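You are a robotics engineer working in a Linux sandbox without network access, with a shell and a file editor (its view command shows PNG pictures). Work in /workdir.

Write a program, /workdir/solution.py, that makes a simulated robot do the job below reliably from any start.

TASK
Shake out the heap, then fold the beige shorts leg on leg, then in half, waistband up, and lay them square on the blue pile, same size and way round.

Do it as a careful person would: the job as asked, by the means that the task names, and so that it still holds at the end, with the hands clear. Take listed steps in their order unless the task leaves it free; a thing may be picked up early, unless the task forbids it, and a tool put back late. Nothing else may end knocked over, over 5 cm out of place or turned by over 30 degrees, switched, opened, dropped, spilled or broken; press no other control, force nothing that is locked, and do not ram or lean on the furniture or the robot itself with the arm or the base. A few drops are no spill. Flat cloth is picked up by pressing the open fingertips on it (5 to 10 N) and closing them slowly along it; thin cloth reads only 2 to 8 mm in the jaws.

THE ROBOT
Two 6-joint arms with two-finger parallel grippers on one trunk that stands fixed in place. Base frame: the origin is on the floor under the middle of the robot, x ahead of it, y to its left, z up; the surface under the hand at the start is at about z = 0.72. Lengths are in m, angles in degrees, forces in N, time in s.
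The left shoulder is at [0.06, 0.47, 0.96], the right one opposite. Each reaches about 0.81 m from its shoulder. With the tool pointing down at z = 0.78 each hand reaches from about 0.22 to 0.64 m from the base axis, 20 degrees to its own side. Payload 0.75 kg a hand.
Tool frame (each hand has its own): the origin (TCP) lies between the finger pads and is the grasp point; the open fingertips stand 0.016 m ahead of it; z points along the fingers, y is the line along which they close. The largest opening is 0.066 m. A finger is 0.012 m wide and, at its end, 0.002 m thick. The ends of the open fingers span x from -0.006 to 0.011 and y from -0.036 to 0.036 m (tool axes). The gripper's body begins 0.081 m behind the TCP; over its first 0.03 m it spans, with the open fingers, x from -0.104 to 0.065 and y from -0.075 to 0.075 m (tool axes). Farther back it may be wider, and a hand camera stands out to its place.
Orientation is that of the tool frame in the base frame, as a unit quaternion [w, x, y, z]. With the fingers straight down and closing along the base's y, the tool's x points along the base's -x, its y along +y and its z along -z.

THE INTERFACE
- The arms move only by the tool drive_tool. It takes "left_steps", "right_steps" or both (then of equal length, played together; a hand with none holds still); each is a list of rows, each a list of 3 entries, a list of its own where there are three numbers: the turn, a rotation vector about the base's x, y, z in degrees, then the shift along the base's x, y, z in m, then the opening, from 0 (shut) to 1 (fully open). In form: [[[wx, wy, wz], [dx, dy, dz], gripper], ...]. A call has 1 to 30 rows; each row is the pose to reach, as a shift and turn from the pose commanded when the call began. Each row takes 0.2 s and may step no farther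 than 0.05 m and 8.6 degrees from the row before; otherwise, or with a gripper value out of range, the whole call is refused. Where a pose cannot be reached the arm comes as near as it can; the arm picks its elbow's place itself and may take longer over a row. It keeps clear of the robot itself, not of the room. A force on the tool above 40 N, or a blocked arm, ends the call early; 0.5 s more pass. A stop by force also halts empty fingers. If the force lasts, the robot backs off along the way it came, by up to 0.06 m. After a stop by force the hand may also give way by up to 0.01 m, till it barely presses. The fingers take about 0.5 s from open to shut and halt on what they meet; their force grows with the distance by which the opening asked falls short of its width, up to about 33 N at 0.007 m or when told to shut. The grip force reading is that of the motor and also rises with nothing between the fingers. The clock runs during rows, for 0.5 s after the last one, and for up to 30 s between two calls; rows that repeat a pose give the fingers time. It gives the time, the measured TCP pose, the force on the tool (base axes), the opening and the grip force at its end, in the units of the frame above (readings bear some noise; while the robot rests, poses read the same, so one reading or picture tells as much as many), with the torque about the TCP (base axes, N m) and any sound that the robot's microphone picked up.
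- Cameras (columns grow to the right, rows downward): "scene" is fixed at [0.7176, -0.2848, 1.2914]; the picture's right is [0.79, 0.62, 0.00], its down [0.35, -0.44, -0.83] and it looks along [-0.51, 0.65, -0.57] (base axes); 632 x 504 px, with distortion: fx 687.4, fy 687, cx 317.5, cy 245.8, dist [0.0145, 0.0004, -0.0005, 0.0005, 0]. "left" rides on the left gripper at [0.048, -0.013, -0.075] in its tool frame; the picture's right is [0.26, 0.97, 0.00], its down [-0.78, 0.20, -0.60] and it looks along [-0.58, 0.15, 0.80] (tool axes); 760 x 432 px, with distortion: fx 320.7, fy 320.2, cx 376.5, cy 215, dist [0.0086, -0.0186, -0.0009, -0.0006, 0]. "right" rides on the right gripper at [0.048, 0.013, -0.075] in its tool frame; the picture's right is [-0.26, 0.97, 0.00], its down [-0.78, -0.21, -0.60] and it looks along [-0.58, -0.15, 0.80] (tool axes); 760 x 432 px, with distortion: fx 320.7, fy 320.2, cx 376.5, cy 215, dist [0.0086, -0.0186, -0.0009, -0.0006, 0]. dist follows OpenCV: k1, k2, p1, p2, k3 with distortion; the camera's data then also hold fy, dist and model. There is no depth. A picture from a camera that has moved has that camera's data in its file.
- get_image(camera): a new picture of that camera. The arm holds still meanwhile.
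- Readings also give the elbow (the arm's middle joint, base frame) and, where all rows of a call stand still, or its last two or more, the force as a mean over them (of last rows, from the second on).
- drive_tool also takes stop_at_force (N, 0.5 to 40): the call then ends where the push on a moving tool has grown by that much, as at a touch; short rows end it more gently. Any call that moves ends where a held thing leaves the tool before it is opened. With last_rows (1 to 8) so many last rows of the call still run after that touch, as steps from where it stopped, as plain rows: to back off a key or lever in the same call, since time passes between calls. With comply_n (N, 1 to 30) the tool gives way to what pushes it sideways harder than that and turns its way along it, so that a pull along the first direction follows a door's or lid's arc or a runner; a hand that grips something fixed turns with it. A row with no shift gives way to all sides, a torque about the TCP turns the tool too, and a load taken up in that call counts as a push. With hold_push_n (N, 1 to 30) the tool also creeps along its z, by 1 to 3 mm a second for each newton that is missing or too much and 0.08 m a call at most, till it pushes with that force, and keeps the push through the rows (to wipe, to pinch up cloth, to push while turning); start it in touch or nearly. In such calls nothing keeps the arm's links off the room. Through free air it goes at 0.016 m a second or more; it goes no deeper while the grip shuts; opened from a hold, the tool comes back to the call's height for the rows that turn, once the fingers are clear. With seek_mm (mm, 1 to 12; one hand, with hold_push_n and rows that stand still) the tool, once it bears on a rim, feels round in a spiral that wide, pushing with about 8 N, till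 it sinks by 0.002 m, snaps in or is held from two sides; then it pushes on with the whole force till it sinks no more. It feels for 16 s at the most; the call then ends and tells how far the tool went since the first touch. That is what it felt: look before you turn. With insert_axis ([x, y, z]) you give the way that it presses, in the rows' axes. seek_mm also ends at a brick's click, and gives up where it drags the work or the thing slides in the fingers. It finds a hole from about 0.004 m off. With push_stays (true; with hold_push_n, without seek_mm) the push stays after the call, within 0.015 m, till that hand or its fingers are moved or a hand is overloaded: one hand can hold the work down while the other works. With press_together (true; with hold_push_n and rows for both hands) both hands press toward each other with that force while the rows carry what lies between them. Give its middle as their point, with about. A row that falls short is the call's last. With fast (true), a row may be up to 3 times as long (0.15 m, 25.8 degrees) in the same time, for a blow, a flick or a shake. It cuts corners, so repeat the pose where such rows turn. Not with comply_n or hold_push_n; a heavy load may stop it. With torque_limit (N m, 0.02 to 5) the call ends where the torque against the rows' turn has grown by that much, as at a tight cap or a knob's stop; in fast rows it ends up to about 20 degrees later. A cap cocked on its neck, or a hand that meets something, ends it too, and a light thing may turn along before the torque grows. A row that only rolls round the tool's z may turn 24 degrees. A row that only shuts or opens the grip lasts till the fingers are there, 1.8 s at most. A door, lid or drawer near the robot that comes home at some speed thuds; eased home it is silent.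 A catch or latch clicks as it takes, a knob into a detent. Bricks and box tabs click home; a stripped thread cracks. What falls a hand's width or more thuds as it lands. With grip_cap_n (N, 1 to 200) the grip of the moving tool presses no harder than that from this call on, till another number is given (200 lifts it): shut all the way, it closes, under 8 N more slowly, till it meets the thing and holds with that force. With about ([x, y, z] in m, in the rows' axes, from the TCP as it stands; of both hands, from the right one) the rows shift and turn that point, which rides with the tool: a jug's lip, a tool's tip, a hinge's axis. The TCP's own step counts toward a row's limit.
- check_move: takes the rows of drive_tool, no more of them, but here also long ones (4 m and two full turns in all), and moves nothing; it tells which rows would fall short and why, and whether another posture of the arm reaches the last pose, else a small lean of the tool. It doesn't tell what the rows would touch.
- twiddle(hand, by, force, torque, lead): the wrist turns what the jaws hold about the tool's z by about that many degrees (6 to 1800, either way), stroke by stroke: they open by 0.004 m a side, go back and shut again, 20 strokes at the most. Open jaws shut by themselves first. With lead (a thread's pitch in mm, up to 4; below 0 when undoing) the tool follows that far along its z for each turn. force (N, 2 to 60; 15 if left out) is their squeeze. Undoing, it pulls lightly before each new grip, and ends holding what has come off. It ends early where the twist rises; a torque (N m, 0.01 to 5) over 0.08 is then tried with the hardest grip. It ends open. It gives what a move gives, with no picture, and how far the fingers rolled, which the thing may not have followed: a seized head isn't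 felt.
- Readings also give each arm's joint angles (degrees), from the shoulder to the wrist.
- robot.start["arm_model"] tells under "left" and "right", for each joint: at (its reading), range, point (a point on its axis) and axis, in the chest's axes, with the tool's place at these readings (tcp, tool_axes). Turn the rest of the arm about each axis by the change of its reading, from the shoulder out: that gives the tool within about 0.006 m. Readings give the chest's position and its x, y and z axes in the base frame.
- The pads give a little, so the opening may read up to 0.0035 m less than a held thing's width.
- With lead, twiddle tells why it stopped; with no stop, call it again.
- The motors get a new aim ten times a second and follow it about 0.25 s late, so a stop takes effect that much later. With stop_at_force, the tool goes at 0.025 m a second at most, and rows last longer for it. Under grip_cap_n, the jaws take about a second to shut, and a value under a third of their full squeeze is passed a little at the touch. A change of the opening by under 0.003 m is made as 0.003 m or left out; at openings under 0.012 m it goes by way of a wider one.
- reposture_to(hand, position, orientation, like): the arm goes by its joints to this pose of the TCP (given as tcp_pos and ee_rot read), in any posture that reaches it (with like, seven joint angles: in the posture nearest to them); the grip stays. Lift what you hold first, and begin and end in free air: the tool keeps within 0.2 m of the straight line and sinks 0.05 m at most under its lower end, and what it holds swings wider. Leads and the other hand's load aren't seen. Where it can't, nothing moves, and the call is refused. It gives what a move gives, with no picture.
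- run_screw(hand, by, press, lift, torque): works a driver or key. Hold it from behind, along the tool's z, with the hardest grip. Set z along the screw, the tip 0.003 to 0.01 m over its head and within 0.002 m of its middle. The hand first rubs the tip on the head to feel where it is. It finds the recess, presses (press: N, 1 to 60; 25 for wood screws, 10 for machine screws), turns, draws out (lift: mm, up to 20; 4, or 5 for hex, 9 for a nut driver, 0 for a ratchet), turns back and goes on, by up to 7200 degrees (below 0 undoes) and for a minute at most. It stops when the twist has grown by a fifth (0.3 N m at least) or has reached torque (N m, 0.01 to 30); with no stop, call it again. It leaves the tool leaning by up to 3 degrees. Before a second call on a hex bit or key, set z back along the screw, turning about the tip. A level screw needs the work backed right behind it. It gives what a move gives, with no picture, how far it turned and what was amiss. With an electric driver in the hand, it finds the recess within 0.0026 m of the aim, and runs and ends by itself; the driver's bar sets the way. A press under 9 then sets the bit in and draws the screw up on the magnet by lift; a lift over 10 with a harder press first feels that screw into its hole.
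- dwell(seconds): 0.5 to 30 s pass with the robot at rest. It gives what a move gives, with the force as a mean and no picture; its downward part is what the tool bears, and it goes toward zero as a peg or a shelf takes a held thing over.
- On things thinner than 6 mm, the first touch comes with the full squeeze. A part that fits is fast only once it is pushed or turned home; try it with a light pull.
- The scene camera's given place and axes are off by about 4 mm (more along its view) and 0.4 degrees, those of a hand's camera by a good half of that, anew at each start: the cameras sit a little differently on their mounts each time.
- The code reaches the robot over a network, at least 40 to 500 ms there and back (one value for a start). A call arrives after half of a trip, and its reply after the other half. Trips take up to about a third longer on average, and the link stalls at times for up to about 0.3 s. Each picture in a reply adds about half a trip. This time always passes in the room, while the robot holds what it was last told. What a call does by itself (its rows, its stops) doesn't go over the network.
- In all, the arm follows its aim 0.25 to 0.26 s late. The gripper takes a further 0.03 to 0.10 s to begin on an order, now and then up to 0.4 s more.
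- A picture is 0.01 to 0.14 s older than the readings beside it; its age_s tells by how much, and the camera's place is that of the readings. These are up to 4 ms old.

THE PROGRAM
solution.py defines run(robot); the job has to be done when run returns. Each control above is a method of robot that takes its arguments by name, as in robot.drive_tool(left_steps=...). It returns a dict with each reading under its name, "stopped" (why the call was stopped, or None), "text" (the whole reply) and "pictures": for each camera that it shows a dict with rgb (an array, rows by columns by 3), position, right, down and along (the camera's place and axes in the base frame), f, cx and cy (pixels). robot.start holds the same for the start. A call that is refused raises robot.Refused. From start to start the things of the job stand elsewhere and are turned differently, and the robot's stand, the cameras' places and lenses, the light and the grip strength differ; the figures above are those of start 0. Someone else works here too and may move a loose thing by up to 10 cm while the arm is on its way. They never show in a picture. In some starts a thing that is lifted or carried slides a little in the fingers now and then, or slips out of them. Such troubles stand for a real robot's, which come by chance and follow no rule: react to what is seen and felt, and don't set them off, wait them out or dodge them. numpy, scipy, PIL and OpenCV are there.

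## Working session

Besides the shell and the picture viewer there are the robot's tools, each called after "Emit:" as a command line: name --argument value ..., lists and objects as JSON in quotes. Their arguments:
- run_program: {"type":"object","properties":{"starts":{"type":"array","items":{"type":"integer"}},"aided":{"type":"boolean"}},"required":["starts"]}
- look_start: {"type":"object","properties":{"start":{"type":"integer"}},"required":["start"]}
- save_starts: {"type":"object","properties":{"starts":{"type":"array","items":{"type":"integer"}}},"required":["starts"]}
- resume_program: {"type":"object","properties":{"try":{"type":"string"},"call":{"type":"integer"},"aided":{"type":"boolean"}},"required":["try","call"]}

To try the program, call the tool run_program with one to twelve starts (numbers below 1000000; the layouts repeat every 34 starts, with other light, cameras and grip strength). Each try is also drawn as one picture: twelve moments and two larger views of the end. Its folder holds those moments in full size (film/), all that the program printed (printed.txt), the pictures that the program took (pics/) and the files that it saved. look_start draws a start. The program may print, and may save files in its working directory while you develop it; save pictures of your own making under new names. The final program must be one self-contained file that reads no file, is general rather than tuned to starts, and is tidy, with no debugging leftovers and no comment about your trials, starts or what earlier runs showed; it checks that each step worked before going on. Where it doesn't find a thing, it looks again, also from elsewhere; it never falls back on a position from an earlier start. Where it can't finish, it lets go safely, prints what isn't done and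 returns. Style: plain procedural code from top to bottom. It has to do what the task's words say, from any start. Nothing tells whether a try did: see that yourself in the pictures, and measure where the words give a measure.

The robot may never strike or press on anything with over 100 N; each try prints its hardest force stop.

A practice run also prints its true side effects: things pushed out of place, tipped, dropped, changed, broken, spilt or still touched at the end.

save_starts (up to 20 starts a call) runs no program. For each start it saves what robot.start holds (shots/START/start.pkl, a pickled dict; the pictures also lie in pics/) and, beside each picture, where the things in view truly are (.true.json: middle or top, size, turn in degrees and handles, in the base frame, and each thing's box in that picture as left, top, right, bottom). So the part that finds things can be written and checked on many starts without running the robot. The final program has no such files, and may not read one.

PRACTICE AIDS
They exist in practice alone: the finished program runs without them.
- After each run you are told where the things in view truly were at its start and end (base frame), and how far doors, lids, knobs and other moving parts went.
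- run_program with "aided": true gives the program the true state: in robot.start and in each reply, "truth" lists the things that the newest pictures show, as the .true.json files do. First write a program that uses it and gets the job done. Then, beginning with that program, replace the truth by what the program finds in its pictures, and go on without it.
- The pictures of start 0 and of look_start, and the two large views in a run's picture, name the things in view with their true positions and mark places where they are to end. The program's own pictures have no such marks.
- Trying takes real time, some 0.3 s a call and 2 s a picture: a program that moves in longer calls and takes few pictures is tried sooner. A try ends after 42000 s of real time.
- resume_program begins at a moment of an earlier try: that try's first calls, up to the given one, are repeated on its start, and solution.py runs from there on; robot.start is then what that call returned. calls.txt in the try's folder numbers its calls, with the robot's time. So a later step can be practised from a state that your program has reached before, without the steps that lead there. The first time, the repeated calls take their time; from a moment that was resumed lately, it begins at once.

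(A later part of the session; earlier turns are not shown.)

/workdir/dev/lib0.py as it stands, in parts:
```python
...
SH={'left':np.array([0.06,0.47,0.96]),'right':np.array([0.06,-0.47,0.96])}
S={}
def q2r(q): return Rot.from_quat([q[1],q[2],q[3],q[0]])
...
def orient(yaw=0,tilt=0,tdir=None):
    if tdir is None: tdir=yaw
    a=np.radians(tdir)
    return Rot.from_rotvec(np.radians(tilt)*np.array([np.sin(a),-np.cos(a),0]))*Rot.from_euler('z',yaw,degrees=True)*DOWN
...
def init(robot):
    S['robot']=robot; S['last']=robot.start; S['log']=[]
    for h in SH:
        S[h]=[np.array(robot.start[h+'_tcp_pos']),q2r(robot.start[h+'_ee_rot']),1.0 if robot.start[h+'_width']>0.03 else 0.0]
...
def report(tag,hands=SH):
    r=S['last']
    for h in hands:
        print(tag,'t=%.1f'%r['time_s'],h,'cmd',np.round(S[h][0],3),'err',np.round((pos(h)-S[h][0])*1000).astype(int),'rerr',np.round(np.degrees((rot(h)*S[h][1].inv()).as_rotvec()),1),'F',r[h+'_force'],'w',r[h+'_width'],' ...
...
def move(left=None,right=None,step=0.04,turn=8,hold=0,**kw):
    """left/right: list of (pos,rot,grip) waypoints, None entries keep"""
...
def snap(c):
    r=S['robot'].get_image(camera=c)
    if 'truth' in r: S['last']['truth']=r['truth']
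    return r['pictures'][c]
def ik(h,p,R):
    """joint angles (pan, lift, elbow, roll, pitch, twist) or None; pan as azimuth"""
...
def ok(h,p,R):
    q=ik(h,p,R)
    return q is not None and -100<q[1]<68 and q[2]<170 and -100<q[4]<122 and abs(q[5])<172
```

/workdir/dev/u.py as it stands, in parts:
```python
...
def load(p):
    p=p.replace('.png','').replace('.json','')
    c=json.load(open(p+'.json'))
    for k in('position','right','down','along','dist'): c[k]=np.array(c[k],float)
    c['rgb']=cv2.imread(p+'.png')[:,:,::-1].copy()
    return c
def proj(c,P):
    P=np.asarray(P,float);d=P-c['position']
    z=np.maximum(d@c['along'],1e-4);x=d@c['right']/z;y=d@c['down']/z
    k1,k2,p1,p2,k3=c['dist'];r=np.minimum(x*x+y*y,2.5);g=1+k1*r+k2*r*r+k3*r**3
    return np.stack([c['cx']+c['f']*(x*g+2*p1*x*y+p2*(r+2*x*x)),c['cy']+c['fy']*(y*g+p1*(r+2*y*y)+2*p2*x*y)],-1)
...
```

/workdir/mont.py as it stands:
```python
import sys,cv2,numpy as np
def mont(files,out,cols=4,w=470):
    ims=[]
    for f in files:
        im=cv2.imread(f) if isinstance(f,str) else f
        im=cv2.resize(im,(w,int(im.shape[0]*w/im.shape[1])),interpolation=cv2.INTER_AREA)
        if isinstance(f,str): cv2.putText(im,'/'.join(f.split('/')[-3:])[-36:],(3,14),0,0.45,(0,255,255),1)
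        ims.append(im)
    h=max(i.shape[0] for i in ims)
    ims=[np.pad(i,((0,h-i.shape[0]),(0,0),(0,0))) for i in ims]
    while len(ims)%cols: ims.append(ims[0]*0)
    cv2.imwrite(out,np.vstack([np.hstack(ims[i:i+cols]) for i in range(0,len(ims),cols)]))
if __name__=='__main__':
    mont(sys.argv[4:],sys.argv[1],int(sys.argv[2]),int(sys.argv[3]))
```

View /workdir/tmp/a.png

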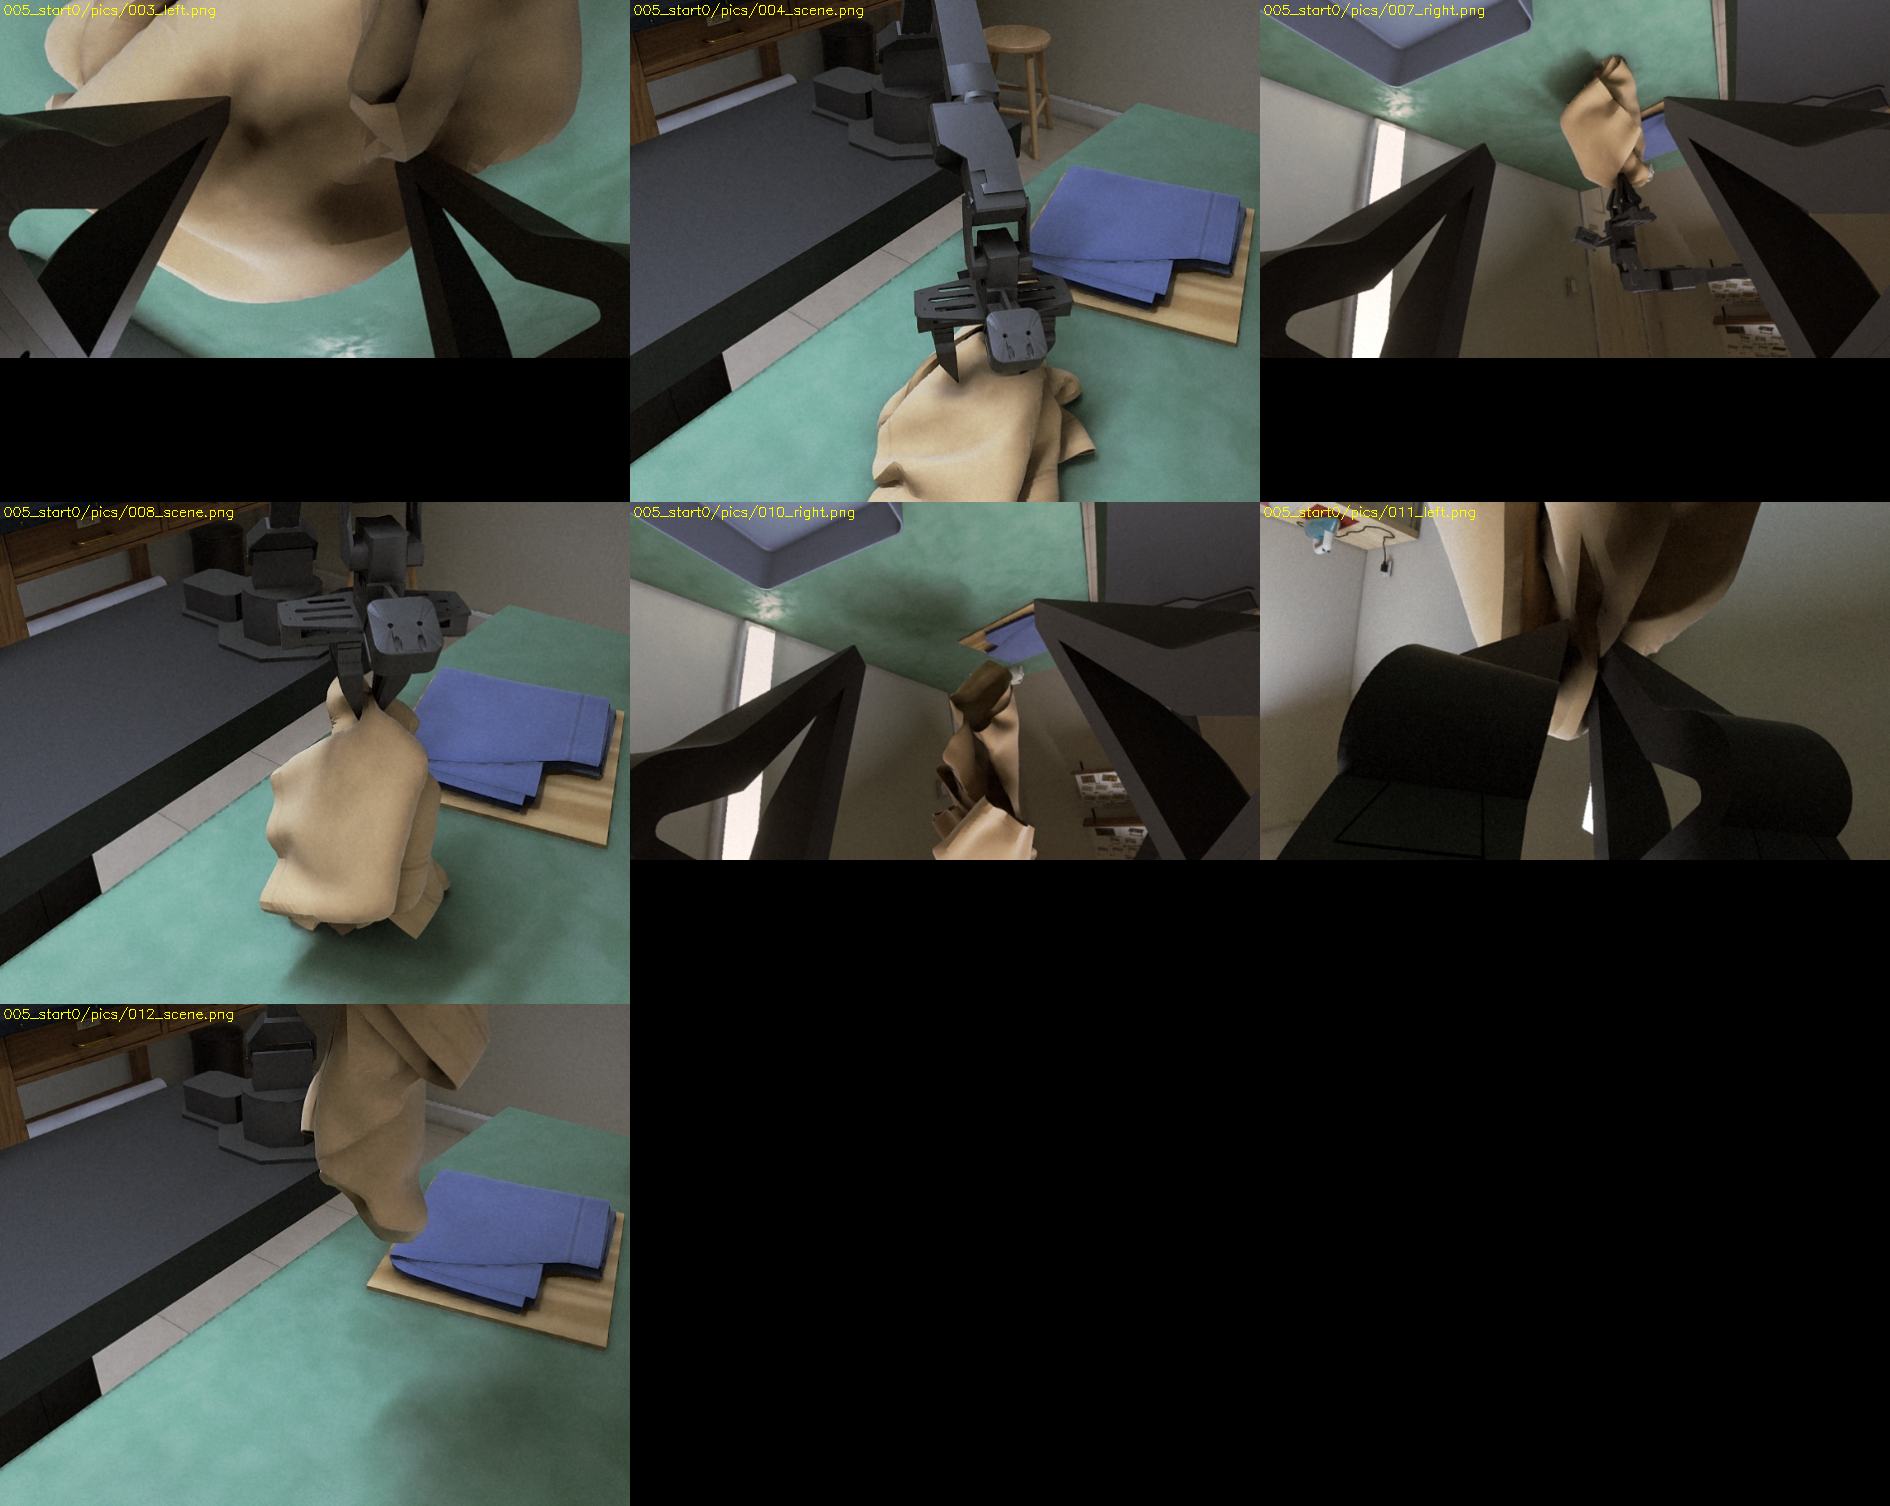

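```bash
which gcc g++ cc clang tcc rustc go as ld make; pip list 2>/dev/null; lscpu | head -20
```

```text
which: no gcc in (/usr/local/sbin:/usr/local/bin:/usr/sbin:/usr/bin:/sbin:/bin)
which: no g++ in (/usr/local/sbin:/usr/local/bin:/usr/sbin:/usr/bin:/sbin:/bin)
which: no cc in (/usr/local/sbin:/usr/local/bin:/usr/sbin:/usr/bin:/sbin:/bin)
which: no clang in (/usr/local/sbin:/usr/local/bin:/usr/sbin:/usr/bin:/sbin:/bin)
which: no tcc in (/usr/local/sbin:/usr/local/bin:/usr/sbin:/usr/bin:/sbin:/bin)
which: no rustc in (/usr/local/sbin:/usr/local/bin:/usr/sbin:/usr/bin:/sbin:/bin)
which: no go in (/usr/local/sbin:/usr/local/bin:/usr/sbin:/usr/bin:/sbin:/bin)
which: no as in (/usr/local/sbin:/usr/local/bin:/usr/sbin:/usr/bin:/sbin:/bin)
which: no ld in (/usr/local/sbin:/usr/local/bin:/usr/sbin:/usr/bin:/sbin:/bin)
which: no make in (/usr/local/sbin:/usr/local/bin:/usr/sbin:/usr/bin:/sbin:/bin)
bash: lscpu: command not found
```

```bash
cd /workdir; ls . dev runs; python3 - <<'E'
import importlib
for m in ['numba','mujoco','torch','matplotlib','skimage','sklearn']:
    try: importlib.import_module(m); print(m,'yes')
    except Exception as e: print(m,'no')
E
```

```text
.:
dev
mont.py
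pics
runs
shots
solution.py
start0
tmp

dev:
e1.py
e2.py
lib0.py
u.py

runs:
002_start1
004_start0
005_start0
numba no
mujoco yes
torch no
matplotlib no
skimage no
sklearn no
```

```bash
cd /workdir; python3 - <<'E'
import sys;sys.path.insert(0,'dev')
from u import *
import mujoco; print(mujoco.__version__)
ims=[]
for i in (6,7,14,19,21,23,28,9,17,25,26,16):
    c=load(f'shots/{i}/pics/000_scene'); b=json.load(open(f'shots/{i}/pics/000_scene.true.json'))['things'][0]
    m=proj(c,b['centre']); d=np.linalg.norm(c['position']-b['centre']); k=470/(0.36/d*687)
    M=np.array([[k,0,235-k*m[0]],[0,k,235-k*m[1]]])
    im=cv2.warpAffine(c['rgb'][:,:,::-1],M,(470,470),flags=cv2.INTER_CUBIC)
    for n,p in zip(['H0','H1','W2','W3','N'],b['own_corners']+[b['neck']]):
        q=(M@np.r_[proj(c,p),1]).astype(int); cv2.circle(im,tuple(q),3,(0,0,255),-1); cv2.putText(im,n,tuple(q+4),0,0.5,(255,0,0),1)
    ims.append(im)
mont(ims,'tmp/a.png',4,470)
E
```

```text
3.10.0
```

View /workdir/tmp/a.png

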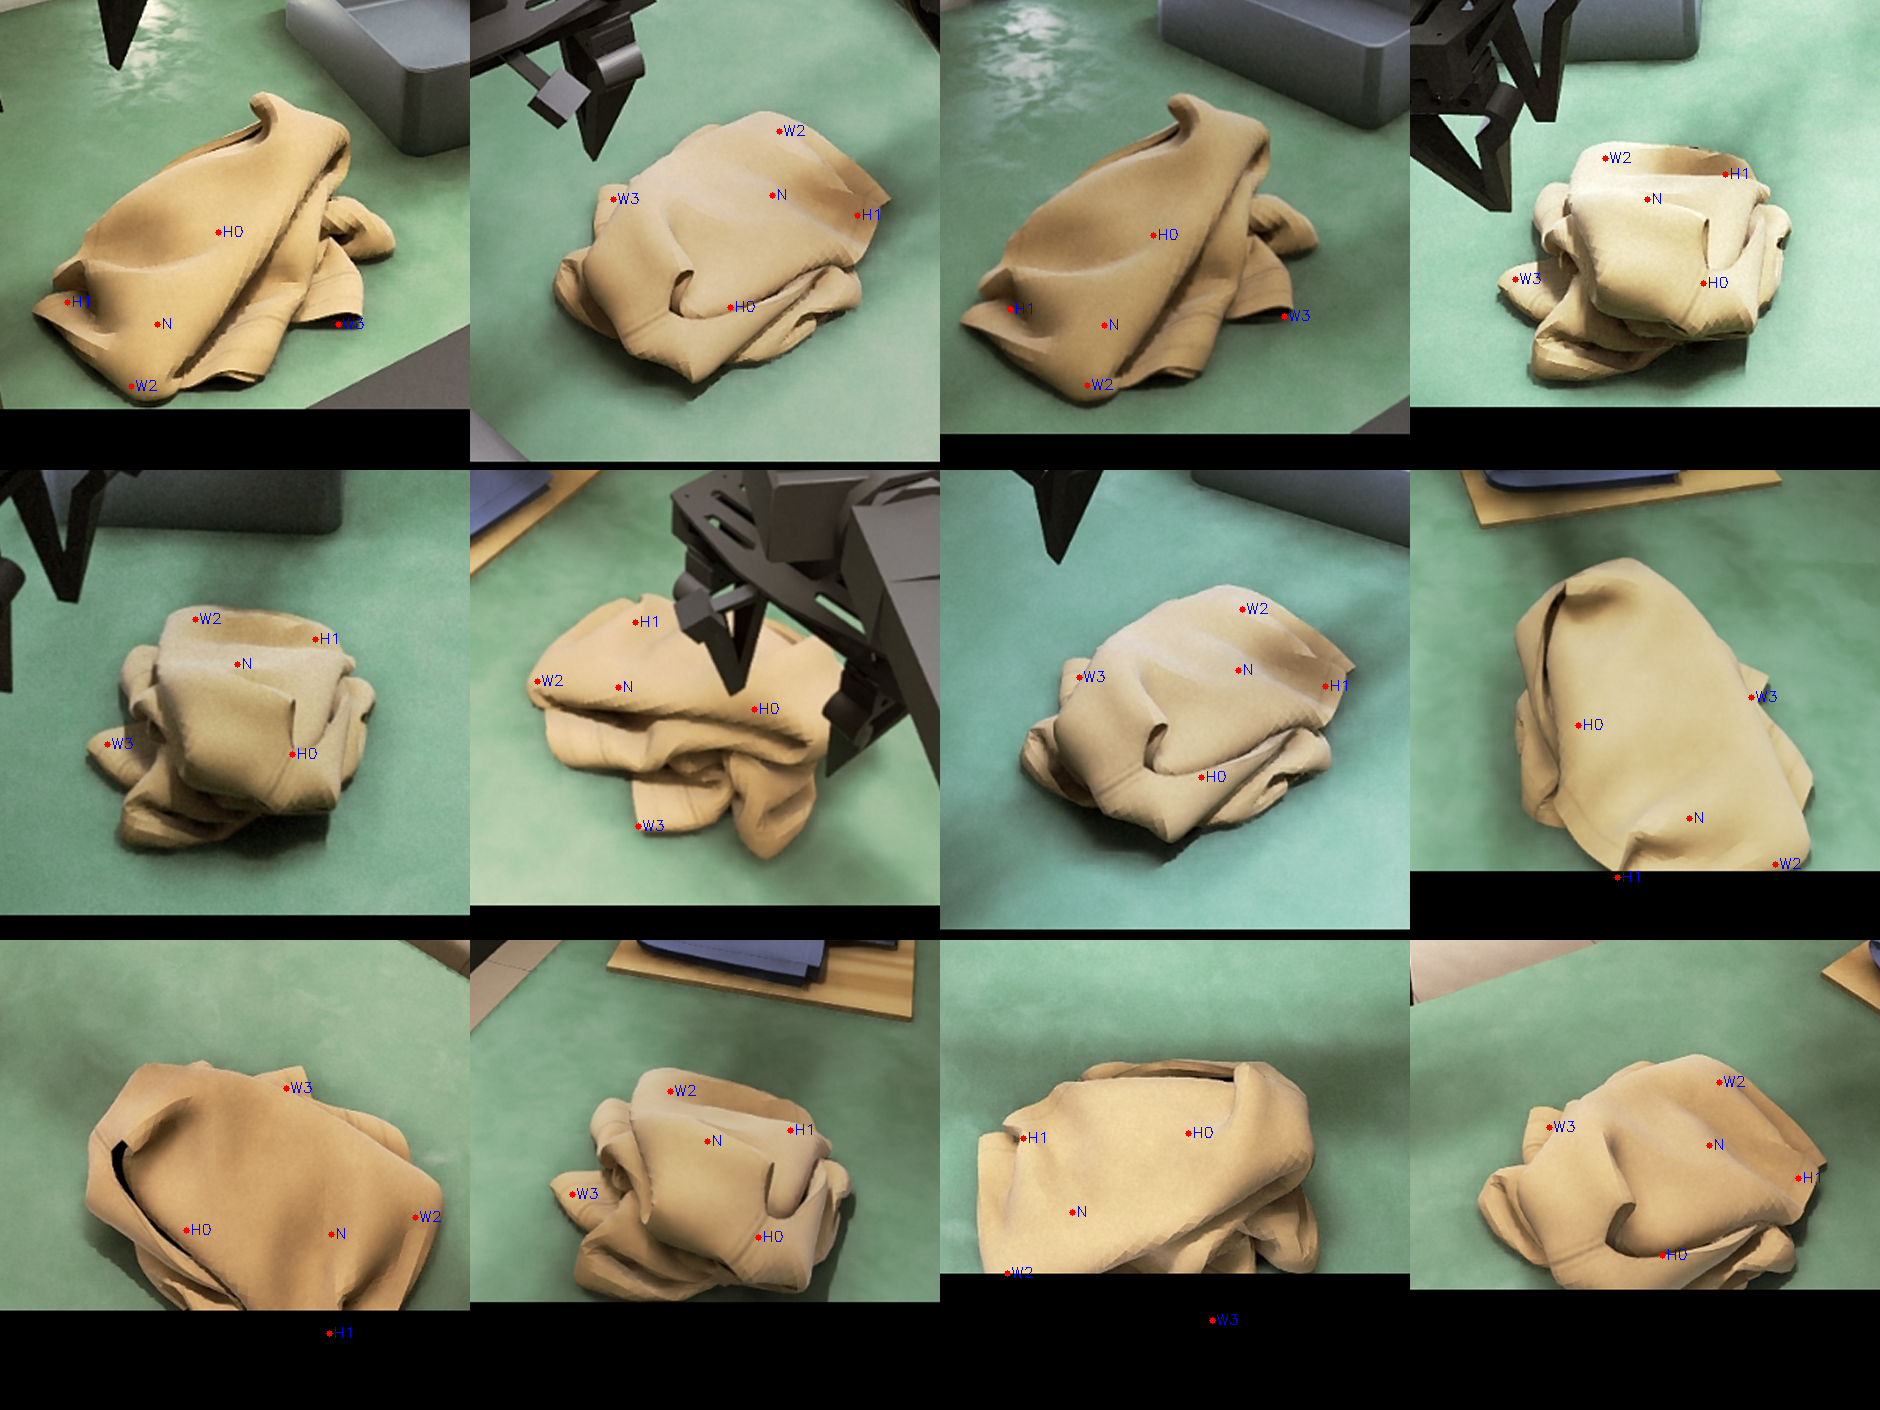

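```bash
cd /workdir; cat > dev/e3.py <<'E'
def run(robot):
    init(robot); t0=time.time(); print('wall',t0)
    log=[]
    def shot(h):
        c=snap(h); log.append((h,{k:v for k,v in c.items() if k!='rgb'},{k:v for k,v in S['last'].items() if k!='pictures'}))
    L=[([0.30,0.35,1.1],orient(-30,-15)),([0.33,0.25,1.18],orient(-40,0)),([0.3,0.45,1.0],orient(0,-25)),([0.45,0.3,1.1],orient(50,10,-25)),
       ([0.5,0.3,1.2],orient(110,35,-20)),([0.55,0.4,1.2],orient(150,45,-10)),([0.5,0.25,1.25],orient(135,45,-27)),([0.6,0.45,1.0],orient(160,25,0)),([0.45,0.3,1.1],orient(50,10,-25)),([0.35,0.25,0.9],orient(50,0)),([0.25,0.35,0.9],orient(10,0)),([0.30,0.35,1.1],orient(-30,-15))]
    for p,R in L:
        M=np.diag([1,-1,1]); R2=Rot.from_matrix(M@R.as_matrix()@M); p2=M@p
        print(ok('left',p,R),ok('right',p2,R2))
        move(left=(p,R,1),right=(p2,R2,1)); report('v'); shot('left'); shot('right')
    pickle.dump(log,open('log.pkl','wb'))
    snap('scene')
    b=[t for t in robot.start['truth'] if t['name'].startswith('beige')][0]
    pl=np.array([0.26,b['centre'][1]+0.05,0.78]); pr=np.array([0.27,b['centre'][1]-0.3,0.78])
    move(left=(pl+[0,0,.1],orient(-45),1),right=(pr+[0,0,.1],orient(45),1))
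    for z in (0.78,0.745,0.74,0.735,0.73,0.725,0.72,0.715,0.76):
        pl[2]=pr[2]=z
        move(left=(pl,None,1),right=(pr,None,1),hold=2); report('z')
    pl[2]=pr[2]=0.745
    move(left=(pl,None,1),right=(pr,None,1)); report('z')
    r=move(left=(pl,None,1,5),right=(pr,None,1,5),hold_push_n=6); report('push'); print(r['text'])
    snap('left');snap('scene')
    r=move(left=(pl,None,0,5),right=(pr,None,0,5),hold_push_n=6); report('push'); print(r['text'])
    snap('left');snap('right')
    pl[2]=pr[2]=0.8
    move(left=(pl,None,0),right=(pr,None,0)); report('z')
    print('wall',time.time(),time.time()-t0)
E
cat dev/lib0.py dev/e3.py > solution.py
```

```text
(no output)
```

Emit:
run_program --starts '[0,1,12]' --aided true

```text
start 0: the program ran to its end; ended at 46 s after 55 calls; force stops 1, the hardest at 48 N; side effects: none; picture: runs/006_start0/film.png
truly, at the start (base frame, m): beige shorts middle [0.449, 0.131, 0.753], its own corners (two of the hem, then the upper outer ends) [[0.403, 0.141, 0.721], [0.412, 0.012, 0.721], [0.517, 0.013, 0.726], [0.542, 0.161, 0.722]], the middle of its top edge [0.469, 0.055, 0.721], 18% lying open; folded blue shorts middle [0.417, 0.541, 0.752], turned -74.0 degrees; folded blue shorts middle [0.42, 0.548, 0.736], turned -77.0 degrees; pile board middle [0.419, 0.547, 0.724], turned -76.0 degrees; work basket middle [0.552, -0.249, 0.765], turned -9.0 degrees
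truly, at the end (base frame, m): beige shorts middle [0.449, 0.131, 0.753], its own corners (two of the hem, then the upper outer ends) [[0.403, 0.141, 0.721], [0.412, 0.012, 0.721], [0.517, 0.013, 0.726], [0.542, 0.161, 0.722]], the middle of its top edge [0.469, 0.055, 0.721], 18% lying open; work basket middle [0.552, -0.249, 0.765], turned -9.0 degrees; folded blue shorts middle [0.417, 0.541, 0.752], turned -74.0 degrees; pile board middle [0.419, 0.547, 0.724], turned -76.0 degrees; folded blue shorts middle [0.42, 0.548, 0.736], turned -77.0 degrees
, 0.7372]
left_ee_rot: [0.011, 0.401, 0.916, -0.008]
left_force: [-4.2, 6.0, 13.9]
left_mean force: [-0.84, 1.46, 6.6]
left_torque: [0.17, 0.53, -0.06]
left_width: 0.0659
left_grasp_force: 0.2
left_joint angles: [55.3, 28.5, 0.0, 121.1, 0.3, 28.9, 7.7]
left_elbow: [0.171, 0.309, 1.1949]
right_tcp_pos: [0.2703, -0.1691, 0.7376]
right_ee_rot: [0.002, -0.364, 0.931, 0.009]
right_force: [-5.4, -6.8, 14.8]
right_mean force: [-2.07, -3.76, 7.56]
right_torque: [-0.6, 0.03, -0.11]
right_width: 0.0661
right_grasp_force: 0.0
right_joint angles: [54.6, 30.2, 0.0, 117.1, 1.5, 32.0, 10.6]
right_elbow: [0.177, -0.3049, 1.1891]
left joints allow a turn about the tool's z of: [80.0, -160.0]
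right joints allow a turn about the tool's z of: [160.0, -100.0]
chest position: [-0.0002, 0.0001, 0.9599]
chest axes: [[1.0, 0.0, 0.0002], [0.0, 1.0, 0.0], [-0.0002, 0.0, 1.0]]
stops so far: 1, the hardest at 48 N
push t=45.0 left cmd [0.26  0.181 0.745] err [-6 -6 -8] rerr [-0.4 -0.1 -0.4] F [-6.8, 1.9, 7.5] w 0.0 g 25.8 q [56.5, 28.5, 0.0, 121.0, 0.7, 28.9, 8.0] 
push t=45.0 right cmd [ 0.27  -0.169  0.745] err [ 1  0 -9] rerr [-0.  -0.3  0.5] F [-4.5, -6.8, 8.2] w 0.0 g 25.6 q [54.5, 30.4, 0.0, 117.0, 1.6, 31.8, 10.2] 
time_s: 45.0
left_tcp_pos: [0.2537, 0.175, 0.7367]
left_ee_rot: [0.01, 0.406, 0.914, -0.01]
left_force: [-6.8, 1.9, 7.5]
left_mean force: [-6.62, 2.67, 9.13]
left_torque: [0.04, 0.06, -0.02]
left_width: 0.0
left_grasp_force: 25.8
left_joint angles: [56.5, 28.5, 0.0, 121.0, 0.7, 28.9, 8.0]
left_elbow: [0.1679, 0.3069, 1.195]
right_tcp_pos: [0.271, -0.169, 0.7363]
right_ee_rot: [0.003, -0.366, 0.931, 0.01]
right_force: [-4.5, -6.8, 8.2]
right_mean force: [-2.23, -5.02, 6.52]
right_torque: [0.2, -0.14, -0.05]
right_width: 0.0
right_grasp_force: 25.6
right_joint angles: [54.5, 30.4, 0.0, 117.0, 1.6, 31.8, 10.2]
right_elbow: [0.178, -0.3052, 1.189]
left joints allow a turn about the tool's z of: [80.0, -160.0]
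right joints allow a turn about the tool's z of: [160.0, -100.0]
chest position: [-0.0002, 0.0, 0.9599]
chest axes: [[1.0, 0.0, 0.0002], [0.0, 1.0, 0.0001], [-0.0002, -0.0001, 1.0]]
stops so far: 1, the hardest at 48 N
z t=46.3 left cmd [0.26  0.181 0.8  ] err [ -1   2 -18] rerr [0.4 0.4 0.6] F [1.6, -3.5, -7.1] w 0.0 g 25.7 q [55.1, 21.0, 0.0, 121.0, 0.6, 37.4, 7.7] 
z t=46.3 right cmd [ 0.27  -0.169  0.8  ] err [ -2  -3 -20] rerr [-1.   0.6  0.6] F [0.9, 0.5, -8.7] w 0.0 g 25.5 q [54.6, 23.5, 0.0, 117.0, 1.4, 39.9, 10.5] 
wall 1798696169.3001735 94.35592150688171

start 1: the program ran to its end; ended at 46 s after 55 calls; force stops 2, the hardest at 48 N; side effects: none; picture: runs/006_start1/film.png
truly, at the start (base frame, m): beige shorts middle [0.411, 0.089, 0.753], its own corners (two of the hem, then the upper outer ends) [[0.457, 0.079, 0.721], [0.448, 0.209, 0.721], [0.343, 0.207, 0.726], [0.318, 0.059, 0.722]], the middle of its top edge [0.391, 0.165, 0.721], 18% lying open; folded blue shorts middle [0.401, 0.532, 0.752], turned -90.0 degrees; work basket middle [0.597, -0.237, 0.765], turned -16.0 degrees; folded blue shorts middle [0.407, 0.538, 0.736], turned -93.0 degrees; pile board middle [0.405, 0.537, 0.724], turned -92.0 degrees
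truly, at the end (base frame, m): beige shorts middle [0.411, 0.089, 0.753], its own corners (two of the hem, then the upper outer ends) [[0.457, 0.079, 0.721], [0.448, 0.209, 0.721], [0.343, 0.207, 0.726], [0.318, 0.059, 0.722]], the middle of its top edge [0.391, 0.165, 0.721], 18% lying open; work basket middle [0.597, -0.237, 0.765], turned -16.0 degrees; pile board middle [0.405, 0.537, 0.724], turned -92.0 degrees; folded blue shorts middle [0.401, 0.532, 0.752], turned -90.0 degrees; folded blue shorts middle [0.407, 0.538, 0.736], turned -93.0 degrees
, 0.7371]
left_ee_rot: [0.009, 0.362, 0.932, -0.008]
left_force: [-2.3, 4.2, 10.9]
left_mean force: [-1.02, 2.42, 6.0]
left_torque: [0.47, 0.13, 0.09]
left_width: 0.0661
left_grasp_force: 0.0
left_joint angles: [58.6, 32.2, 0.0, 112.6, 0.3, 33.8, 15.9]
left_elbow: [0.17, 0.29, 1.1819]
right_tcp_pos: [0.2696, -0.2119, 0.7357]
right_ee_rot: [0.002, -0.408, 0.913, 0.009]
right_force: [-5.1, -6.0, 11.6]
right_mean force: [-2.41, -3.44, 6.54]
right_torque: [-0.12, 0.42, 0.09]
right_width: 0.0658
right_grasp_force: 0.0
right_joint angles: [50.4, 27.0, 0.0, 124.9, 1.8, 27.5, 0.5]
right_elbow: [0.1809, -0.324, 1.2]
left joints allow a turn about the tool's z of: [90.0, -160.0]
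right joints allow a turn about the tool's z of: [170.0, -90.0]
chest position: [0.0001, 0.0001, 0.96]
chest axes: [[1.0, 0.0, 0.0001], [0.0, 1.0, 0.0], [-0.0001, 0.0, 1.0]]
stops so far: 2, the hardest at 48 N
push t=45.1 left cmd [0.26  0.139 0.745] err [10  7 -9] rerr [ 0.4 -0.3  0.4] F [-0.2, 10.6, 9.0] w 0.0 g 24.4 q [57.1, 32.4, 0.0, 112.7, -0.3, 34.3, 15.7] 
push t=45.1 right cmd [ 0.27  -0.211  0.745] err [-3  2 -9] rerr [ 0.3  0.1 -0.4] F [-4.9, -4.0, 10.7] w 0.0 g 26.1 q [50.8, 27.0, 0.0, 124.9, 2.2, 27.3, 0.3] 
time_s: 45.1
left_tcp_pos: [0.2698, 0.1465, 0.7357]
left_ee_rot: [0.006, 0.355, 0.935, -0.002]
left_force: [-0.2, 10.6, 9.0]
left_mean force: [-0.88, 9.36, 10.61]
left_torque: [0.36, 0.11, -0.04]
left_width: 0.0
left_grasp_force: 24.4
left_joint angles: [57.1, 32.4, 0.0, 112.7, -0.3, 34.3, 15.7]
left_elbow: [0.1749, 0.2933, 1.1811]
right_tcp_pos: [0.2675, -0.2093, 0.7357]
right_ee_rot: [0.002, -0.411, 0.912, 0.012]
right_force: [-4.9, -4.0, 10.7]
right_mean force: [-4.42, -3.0, 9.88]
right_torque: [0.06, 0.03, -0.01]
right_width: 0.0
right_grasp_force: 26.1
right_joint angles: [50.8, 27.0, 0.0, 124.9, 2.2, 27.3, 0.3]
right_elbow: [0.1799, -0.3229, 1.2]
left joints allow a turn about the tool's z of: [90.0, -160.0]
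right joints allow a turn about the tool's z of: [170.0, -90.0]
chest position: [-0.0, 0.0002, 0.96]
chest axes: [[1.0, 0.0, 0.0002], [0.0, 1.0, -0.0001], [-0.0002, 0.0001, 1.0]]
stops so far: 2, the hardest at 48 N
z t=46.3 left cmd [0.26  0.139 0.8  ] err [ -2   3 -21] rerr [ 1.   0.5 -0.9] F [0.1, 1.5, -8.1] w 0.0 g 23.8 q [58.8, 26.1, 0.0, 112.4, 0.1, 41.8, 15.9] 
z t=46.3 right cmd [ 0.27  -0.211  0.8  ] err [ -3  -2 -19] rerr [-0.6  0.7 -0.8] F [0.0, 1.2, -8.1] w 0.0 g 25.9 q [50.6, 19.2, 0.0, 124.9, 1.7, 36.2, 1.0] 
wall 1798696167.654354 91.47888040542603

start 12: the program ran to its end; ended at 45 s after 55 calls; force stops 2, the hardest at 55 N; side effects: none; picture: runs/006_start12/film.png
truly, at the start (base frame, m): beige shorts middle [0.449, 0.031, 0.753], its own corners (two of the hem, then the upper outer ends) [[0.403, 0.041, 0.721], [0.412, -0.088, 0.721], [0.517, -0.087, 0.726], [0.542, 0.061, 0.722]], the middle of its top edge [0.469, -0.045, 0.721], 18% lying open; folded blue shorts middle [0.403, 0.417, 0.752], turned -100.0 degrees; work basket middle [0.649, -0.315, 0.765], turned -17.0 degrees; folded blue shorts middle [0.41, 0.422, 0.736], turned -103.0 degrees; pile board middle [0.408, 0.421, 0.724], turned -101.0 degrees
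truly, at the end (base frame, m): beige shorts middle [0.449, 0.031, 0.753], its own corners (two of the hem, then the upper outer ends) [[0.403, 0.041, 0.721], [0.412, -0.088, 0.721], [0.517, -0.087, 0.726], [0.542, 0.061, 0.722]], the middle of its top edge [0.469, -0.045, 0.721], 18% lying open; pile board middle [0.408, 0.421, 0.724], turned -101.0 degrees; folded blue shorts middle [0.403, 0.417, 0.752], turned -100.0 degrees; folded blue shorts middle [0.41, 0.422, 0.736], turned -103.0 degrees; work basket middle [0.649, -0.315, 0.765], turned -17.0 degrees
0.0, 0.354, 0.935, -0.006]
left_force: [-6.0, 11.4, 13.7]
left_mean force: [-3.87, 8.55, 7.14]
left_torque: [0.51, -0.03, 0.24]
left_width: 0.0659
left_grasp_force: 0.0
left_joint angles: [62.4, 38.5, 0.0, 99.3, 0.9, 41.9, 20.2]
left_elbow: [0.168, 0.2631, 1.158]
right_tcp_pos: [0.2706, -0.2708, 0.7373]
right_ee_rot: [0.003, -0.362, 0.932, 0.007]
right_force: [-2.2, -2.2, 5.3]
right_mean force: [-1.91, -2.42, 5.26]
right_torque: [-0.19, 0.22, 0.14]
right_width: 0.0659
right_grasp_force: 0.1
right_joint angles: [43.0, 22.8, 0.0, 134.3, 1.5, 22.4, -0.8]
right_elbow: [0.1851, -0.353, 1.2141]
left joints allow a turn about the tool's z of: [90.0, -150.0]
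right joints allow a turn about the tool's z of: [170.0, -100.0]
chest position: [-0.0001, -0.0001, 0.9601]
chest axes: [[1.0, 0.0, 0.0001], [0.0, 1.0, -0.0001], [-0.0001, 0.0001, 1.0]]
stops so far: 2, the hardest at 55 N
push t=44.2 left cmd [0.26  0.081 0.745] err [  6   5 -11] rerr [ 0.4 -0.  -0.6] F [-0.2, 5.0, 9.5] w 0.0 g 25.6 q [61.6, 38.8, 0.0, 99.0, 0.5, 42.1, 19.5] 
push t=44.2 right cmd [ 0.27  -0.269  0.745] err [ 1 -1 -9] rerr [ 0.2 -0.3  0.5] F [-0.7, -1.7, 8.8] w 0.0 g 25.1 q [43.0, 23.0, 0.0, 134.2, 2.0, 21.8, -1.6] 
time_s: 44.2
left_tcp_pos: [0.2661, 0.0859, 0.7341]
left_ee_rot: [-0.002, 0.356, 0.935, -0.002]
left_force: [-0.2, 5.0, 9.5]
left_mean force: [-3.18, 10.18, 9.65]
left_torque: [0.42, 0.03, -0.1]
left_width: 0.0
left_grasp_force: 25.6
left_joint angles: [61.6, 38.8, 0.0, 99.0, 0.5, 42.1, 19.5]
left_elbow: [0.1711, 0.2639, 1.1558]
right_tcp_pos: [0.2714, -0.2696, 0.7364]
right_ee_rot: [0.005, -0.364, 0.931, 0.008]
right_force: [-0.7, -1.7, 8.8]
right_mean force: [-1.08, -4.19, 9.18]
right_torque: [-0.29, 0.26, 0.08]
right_width: 0.0
right_grasp_force: 25.1
right_joint angles: [43.0, 23.0, 0.0, 134.2, 2.0, 21.8, -1.6]
right_elbow: [0.1861, -0.3533, 1.2131]
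left joints allow a turn about the tool's z of: [90.0, -150.0]
right joints allow a turn about the tool's z of: [170.0, -100.0]
chest position: [-0.0001, -0.0001, 0.9601]
chest axes: [[1.0, 0.0, 0.0002], [0.0, 1.0, -0.0001], [-0.0002, 0.0001, 1.0]]
stops so far: 2, the hardest at 55 N
z t=45.4 left cmd [0.26  0.081 0.8  ] err [  0   3 -24] rerr [ 0.7  0.5 -1.3] F [1.8, -2.7, -7.3] w 0.0 g 25.5 q [62.3, 33.3, 0.0, 99.1, 0.9, 48.2, 19.2] 
z t=45.4 right cmd [ 0.27  -0.269  0.8  ] err [ -1  -1 -17] rerr [0.2 0.1 0.3] F [6.8, 5.7, -6.5] w 0.0 g 25.7 q [43.2, 13.7, 0.0, 134.3, 1.6, 31.5, -0.7] 
wall 1798696165.5872936 89.77248358726501
```

```bash
cd /workdir; grep wall runs/*/printed.txt; grep -E "^(z|push|STOP|False|True False)" runs/*6_start0/printed.txt | cut -c1-150
```

```text
runs/006_start0/printed.txt:wall 1798696074.9442523
runs/006_start0/printed.txt:wall 1798696169.3001735 94.35592150688171
runs/006_start1/printed.txt:wall 1798696076.175474
runs/006_start1/printed.txt:wall 1798696167.654354 91.47888040542603
runs/006_start12/printed.txt:wall 1798696075.8148105
runs/006_start12/printed.txt:wall 1798696165.5872936 89.77248358726501
z t=31.5 left cmd [0.26  0.181 0.78 ] err [0 0 7] rerr [-0.7 -0.3 -0.2] F [0.2, -1.9, 4.8] w 0.0661 g 0.1 q [55.2, 20.4, 0.0, 120.7, 0.2, 38.1, 9.8] 
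z t=31.5 right cmd [ 0.27  -0.169  0.78 ] err [ 1  0 12] rerr [ 0.9  0.5 -0.2] F [2.4, 1.7, 4.9] w 0.0661 g 0.0 q [54.4, 21.9, 0.0, 116.6, 1.4, 41.0, 
z t=32.6 left cmd [0.26  0.181 0.745] err [ 0 -1  7] rerr [-0.8 -0.4 -0.2] F [1.2, -2.1, 4.3] w 0.0661 g 0.0 q [55.3, 26.1, 0.0, 120.8, 0.3, 32.2, 9.7
z t=32.6 right cmd [ 0.27  -0.169  0.745] err [ 1  0 11] rerr [ 0.9  0.5 -0.2] F [1.8, 0.8, 4.2] w 0.0661 g 0.1 q [54.5, 27.3, 0.0, 116.9, 1.6, 35.3, 
z t=33.8 left cmd [0.26  0.181 0.74 ] err [0 0 8] rerr [-0.7 -0.3 -0.2] F [0.7, -1.6, 4.6] w 0.0661 g 0.0 q [55.3, 26.9, 0.0, 120.8, 0.3, 31.5, 9.7] 
z t=33.8 right cmd [ 0.27  -0.169  0.74 ] err [ 1  0 11] rerr [ 0.9  0.5 -0.2] F [1.3, 1.6, 4.4] w 0.0661 g 0.1 q [54.5, 28.1, 0.0, 116.9, 1.6, 34.6, 
z t=35.0 left cmd [0.26  0.181 0.735] err [0 0 7] rerr [-0.7 -0.3 -0.2] F [0.3, 0.1, 4.4] w 0.0661 g 0.0 q [55.3, 27.7, 0.0, 120.8, 0.3, 30.8, 9.7] 
z t=35.0 right cmd [ 0.27  -0.169  0.735] err [ 1  0 10] rerr [ 0.9  0.5 -0.2] F [1.2, 1.9, 4.6] w 0.0661 g 0.1 q [54.5, 29.1, 0.0, 116.9, 1.6, 33.6, 
z t=36.1 left cmd [0.26  0.181 0.73 ] err [-1  0  7] rerr [-0.7 -0.3 -0.3] F [0.2, -0.4, 6.9] w 0.0661 g 0.1 q [55.3, 28.6, 0.0, 120.8, 0.3, 29.8, 9.7
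z t=36.1 right cmd [ 0.27  -0.169  0.73 ] err [ 0 -1 10] rerr [ 0.9  0.5 -0.2] F [1.1, 1.1, 5.6] w 0.0661 g 0.1 q [54.5, 29.8, 0.0, 116.9, 1.7, 32.9, 
z t=37.3 left cmd [0.26  0.181 0.725] err [ 0  0 12] rerr [-0.8 -0.4 -0.8] F [-2.4, 3.9, 21.3] w 0.0659 g 0.0 q [55.3, 28.6, 0.0, 120.8, 0.3, 29.7, 9.
z t=37.3 right cmd [ 0.27  -0.169  0.725] err [ 0 -1 13] rerr [ 0.9  0.6 -0.6] F [-1.2, -2.4, 14.0] w 0.0661 g 0.1 q [54.5, 30.2, 0.0, 117.0, 1.7, 32.
z t=38.5 left cmd [0.26  0.181 0.72 ] err [ 0 -1 17] rerr [-1.  -0.6 -1.7] F [-4.5, 7.3, 36.3] w 0.0655 g 0.1 q [55.3, 28.6, 0.0, 120.9, 0.4, 29.4, 8.
z t=38.5 right cmd [ 0.27  -0.169  0.72 ] err [ 1 -1 17] rerr [ 1.   0.4 -1.4] F [-5.4, -7.4, 27.6] w 0.0661 g 0.1 q [54.5, 30.3, 0.0, 117.0, 1.7, 32.
STOPPED stopped in row 2 (left hand): the force on the tool passed its limit at 48 N (the readings are from after the stop); the commanded pose is now
z t=39.5 left cmd [0.26  0.18  0.737] err [0 0 0] rerr [0. 0. 0.] F [0.0, 1.2, 4.1] w 0.0661 g 0.1 q [55.3, 28.6, 0.0, 120.9, 0.3, 29.4, 7.4] stopped 
z t=39.5 right cmd [ 0.271 -0.169  0.738] err [0 0 0] rerr [0. 0. 0.] F [-0.6, 0.2, 4.9] w 0.0661 g 0.0 q [54.4, 30.2, 0.0, 117.0, 1.9, 32.2, 10.3] st
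z t=40.6 left cmd [0.26  0.181 0.76 ] err [ 0  0 -5] rerr [0.1 0.1 0.4] F [5.2, -7.3, -8.4] w 0.0661 g 0.1 q [55.3, 25.5, 0.0, 121.1, 0.3, 32.5, 7.8] 
z t=40.6 right cmd [ 0.27  -0.169  0.76 ] err [ 0 -2 -5] rerr [-0.6  0.3  0.6] F [2.5, 3.0, -7.3] w 0.0661 g 0.1 q [54.5, 27.5, 0.0, 117.1, 1.5, 35.3,
z t=41.4 left cmd [0.26  0.181 0.745] err [ 1 -3  3] rerr [-0.4 -0.3  0.4] F [0.2, -1.6, 4.1] w 0.0661 g 0.2 q [55.3, 26.6, 0.0, 121.1, 0.3, 30.5, 7.8
z t=41.4 right cmd [ 0.27  -0.169  0.745] err [1 1 3] rerr [-0.1 -0.2  0.6] F [-0.1, -2.0, 5.2] w 0.0661 g 0.0 q [54.6, 28.6, 0.0, 117.1, 1.5, 33.5, 1
push t=43.0 left cmd [0.26  0.181 0.745] err [ 0 -1 -8] rerr [-0.2 -0.3  0.3] F [-4.2, 6.0, 13.9] w 0.0659 g 0.2 q [55.3, 28.5, 0.0, 121.1, 0.3, 28.9,
push t=43.0 right cmd [ 0.27  -0.169  0.745] err [ 0  0 -7] rerr [-0.2 -0.2  0.3] F [-5.4, -6.8, 14.8] w 0.0661 g 0.0 q [54.6, 30.2, 0.0, 117.1, 1.5, 
push t=45.0 left cmd [0.26  0.181 0.745] err [-6 -6 -8] rerr [-0.4 -0.1 -0.4] F [-6.8, 1.9, 7.5] w 0.0 g 25.8 q [56.5, 28.5, 0.0, 121.0, 0.7, 28.9, 8.
push t=45.0 right cmd [ 0.27  -0.169  0.745] err [ 1  0 -9] rerr [-0.  -0.3  0.5] F [-4.5, -6.8, 8.2] w 0.0 g 25.6 q [54.5, 30.4, 0.0, 117.0, 1.6, 31.
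z t=46.3 left cmd [0.26  0.181 0.8  ] err [ -1   2 -18] rerr [0.4 0.4 0.6] F [1.6, -3.5, -7.1] w 0.0 g 25.7 q [55.1, 21.0, 0.0, 121.0, 0.6, 37.4, 7.7]
z t=46.3 right cmd [ 0.27  -0.169  0.8  ] err [ -2  -3 -20] rerr [-1.   0.6  0.6] F [0.9, 0.5, -8.7] w 0.0 g 25.5 q [54.6, 23.5, 0.0, 117.0, 1.4, 39.9
```

```bash
cd /workdir; cat > dev/fitk.py <<'E'
import sys;sys.path.insert(0,'dev')
from lib0 import *
np.set_printoptions(precision=2,suppress=True,linewidth=200)
L=[([0.30,0.35,1.1],orient(-30,-15)),([0.33,0.25,1.18],orient(-40,0)),([0.3,0.45,1.0],orient(0,-25)),([0.45,0.3,1.1],orient(50,10,-25)),
       ([0.5,0.3,1.2],orient(110,35,-20)),([0.55,0.4,1.2],orient(150,45,-10)),([0.5,0.25,1.25],orient(135,45,-27)),([0.6,0.45,1.0],orient(160,25,0)),([0.45,0.3,1.1],orient(50,10,-25)),([0.35,0.25,0.9],orient(50,0)),([0.25,0.35,0.9],orient(10,0)),([0.30,0.35,1.1],orient(-30,-15))]
def fk(h,q):
    q=np.radians(q);o=np.radians(11.3)
    U=Rot.from_euler('ZY',[q[0],q[1]+o]);F=Rot.from_euler('ZY',[q[0],q[1]+q[2]]);R=F*Rot.from_euler('ZYZ',q[3:])
    return SH[h]+U.apply([0,0,.3059])+F.apply([0,0,.3])+R.apply([0,0,.2]),R
def jac(h,q):
    p,R=fk(h,q);J=[]
    for i in range(6):
        p2,R2=fk(h,q+np.eye(6)[i]*0.01);J.append(np.r_[p2-p,(R2*R.inv()).as_rotvec()]/np.radians(.01))
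    return np.array(J).T
if __name__=='__main__':
  A=[];B=[]
  for s in (0,1,12):
    log=pickle.load(open(f'runs/006_start{s}/log.pkl','rb'))
    for i,(h,c,r) in enumerate(log):
        p,R=L[i//2]
        if h=='right': M=np.diag([1,-1,1]); R=Rot.from_matrix(M@R.as_matrix()@M); p=M@p
        qc=ik(h,p,R);q=ik(h,r[h+'_tcp_pos'],q2r(r[h+'_ee_rot']))
        tau=jac(h,q).T@np.r_[r[h+'_force'],r[h+'_torque']]
        if s==0 and h=='left': print(h,q-qc,tau,(np.array(r[h+'_tcp_pos'])-p)*1000)
        A.append(q-qc);B.append(tau)
  A=np.array(A);B=np.array(B)
  for j in range(6):
    k=np.polyfit(B[:,j],A[:,j],1);print(j,k,np.std(A[:,j]),np.std(A[:,j]-np.polyval(k,B[:,j])))
E
python3 dev/fitk.py
```

```text
left [ 0.63  0.81 -1.47 -0.3   0.33  0.01] [ 0.23  0.02 -2.77  0.19 -1.93 -0.06] [ 5.4 -0.5  2.8]
left [ 0.39  0.41 -1.15 -0.24  0.31  0.42] [0.07 0.9  3.12 0.02 1.7  0.01] [2.6 0.  3. ]
left [-0.22 -0.84 -1.07 -0.24  0.9  -0.13] [-0.   -0.79 -0.91 -0.13  0.55  0.03] [ 1.2 -1.8  8.7]
left [-0.34  0.44 -1.    0.53  1.46 -0.14] [-0.19  1.36  3.84 -0.18  2.53  0.01] [-1.5 -0.1  1.6]
left [-0.35  2.71 -2.87  1.14  2.95 -0.49] [0.3  2.55 2.17 0.01 0.61 0.01] [ 5.5 -1.1 -8.5]
left [-0.68  2.88 -3.9   1.72  3.74 -0.96] [ 0.15 -0.94 -3.91  0.1  -2.63  0.02] [ 6.4 -1.6 -5.2]
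left [-0.31  2.58 -4.47  0.92  3.97 -0.34] [ 0.07  2.47  4.65  0.04  3.09 -0.03] [ 3.1 -1.1 -0.4]
left [-0.35  0.98 -2.08  0.63  3.56 -0.42] [ 0.14  1.34  4.5  -0.11  3.15 -0.03] [-2.7 -1.1 -0.4]
left [-0.52  1.88 -1.17  0.96  0.97 -0.91] [-0.01  2.16  1.41 -0.14 -0.25  0.01] [ 3.7 -2.2 -7.8]
left [-0.5  -0.45 -0.81  1.28  1.2  -1.01] [-0.1  -1.63 -1.37  0.06  0.1   0.04] [ 1.4 -0.1  6.6]
left [-0.29 -0.64 -0.54  0.44  0.89 -0.28] [-0.25 -0.26 -2.74 -0.09 -1.35  0.02] [ 0.9 -0.4  4.9]
left [ 0.06  0.03 -0.48 -0.49  0.1  -0.02] [-0.46  0.33  2.75 -0.46  1.03  0.01] [ 0.4 -1.7  2. ]
0 [ 0.16 -0.02] 0.44743305318519644 0.44615512272883645
1 [0.49 0.25] 1.1570052111194624 0.9724351757007231
2 [ 0.   -1.26] 1.1272189317066816 1.1271494720382773
3 [0.16 0.07] 1.0472024839510796 1.0469071240508572
4 [0.12 1.35] 1.054966481970331 1.0302029110143562
5 [-2.25  0.07] 0.6125306282730462 0.6076717711958254
```

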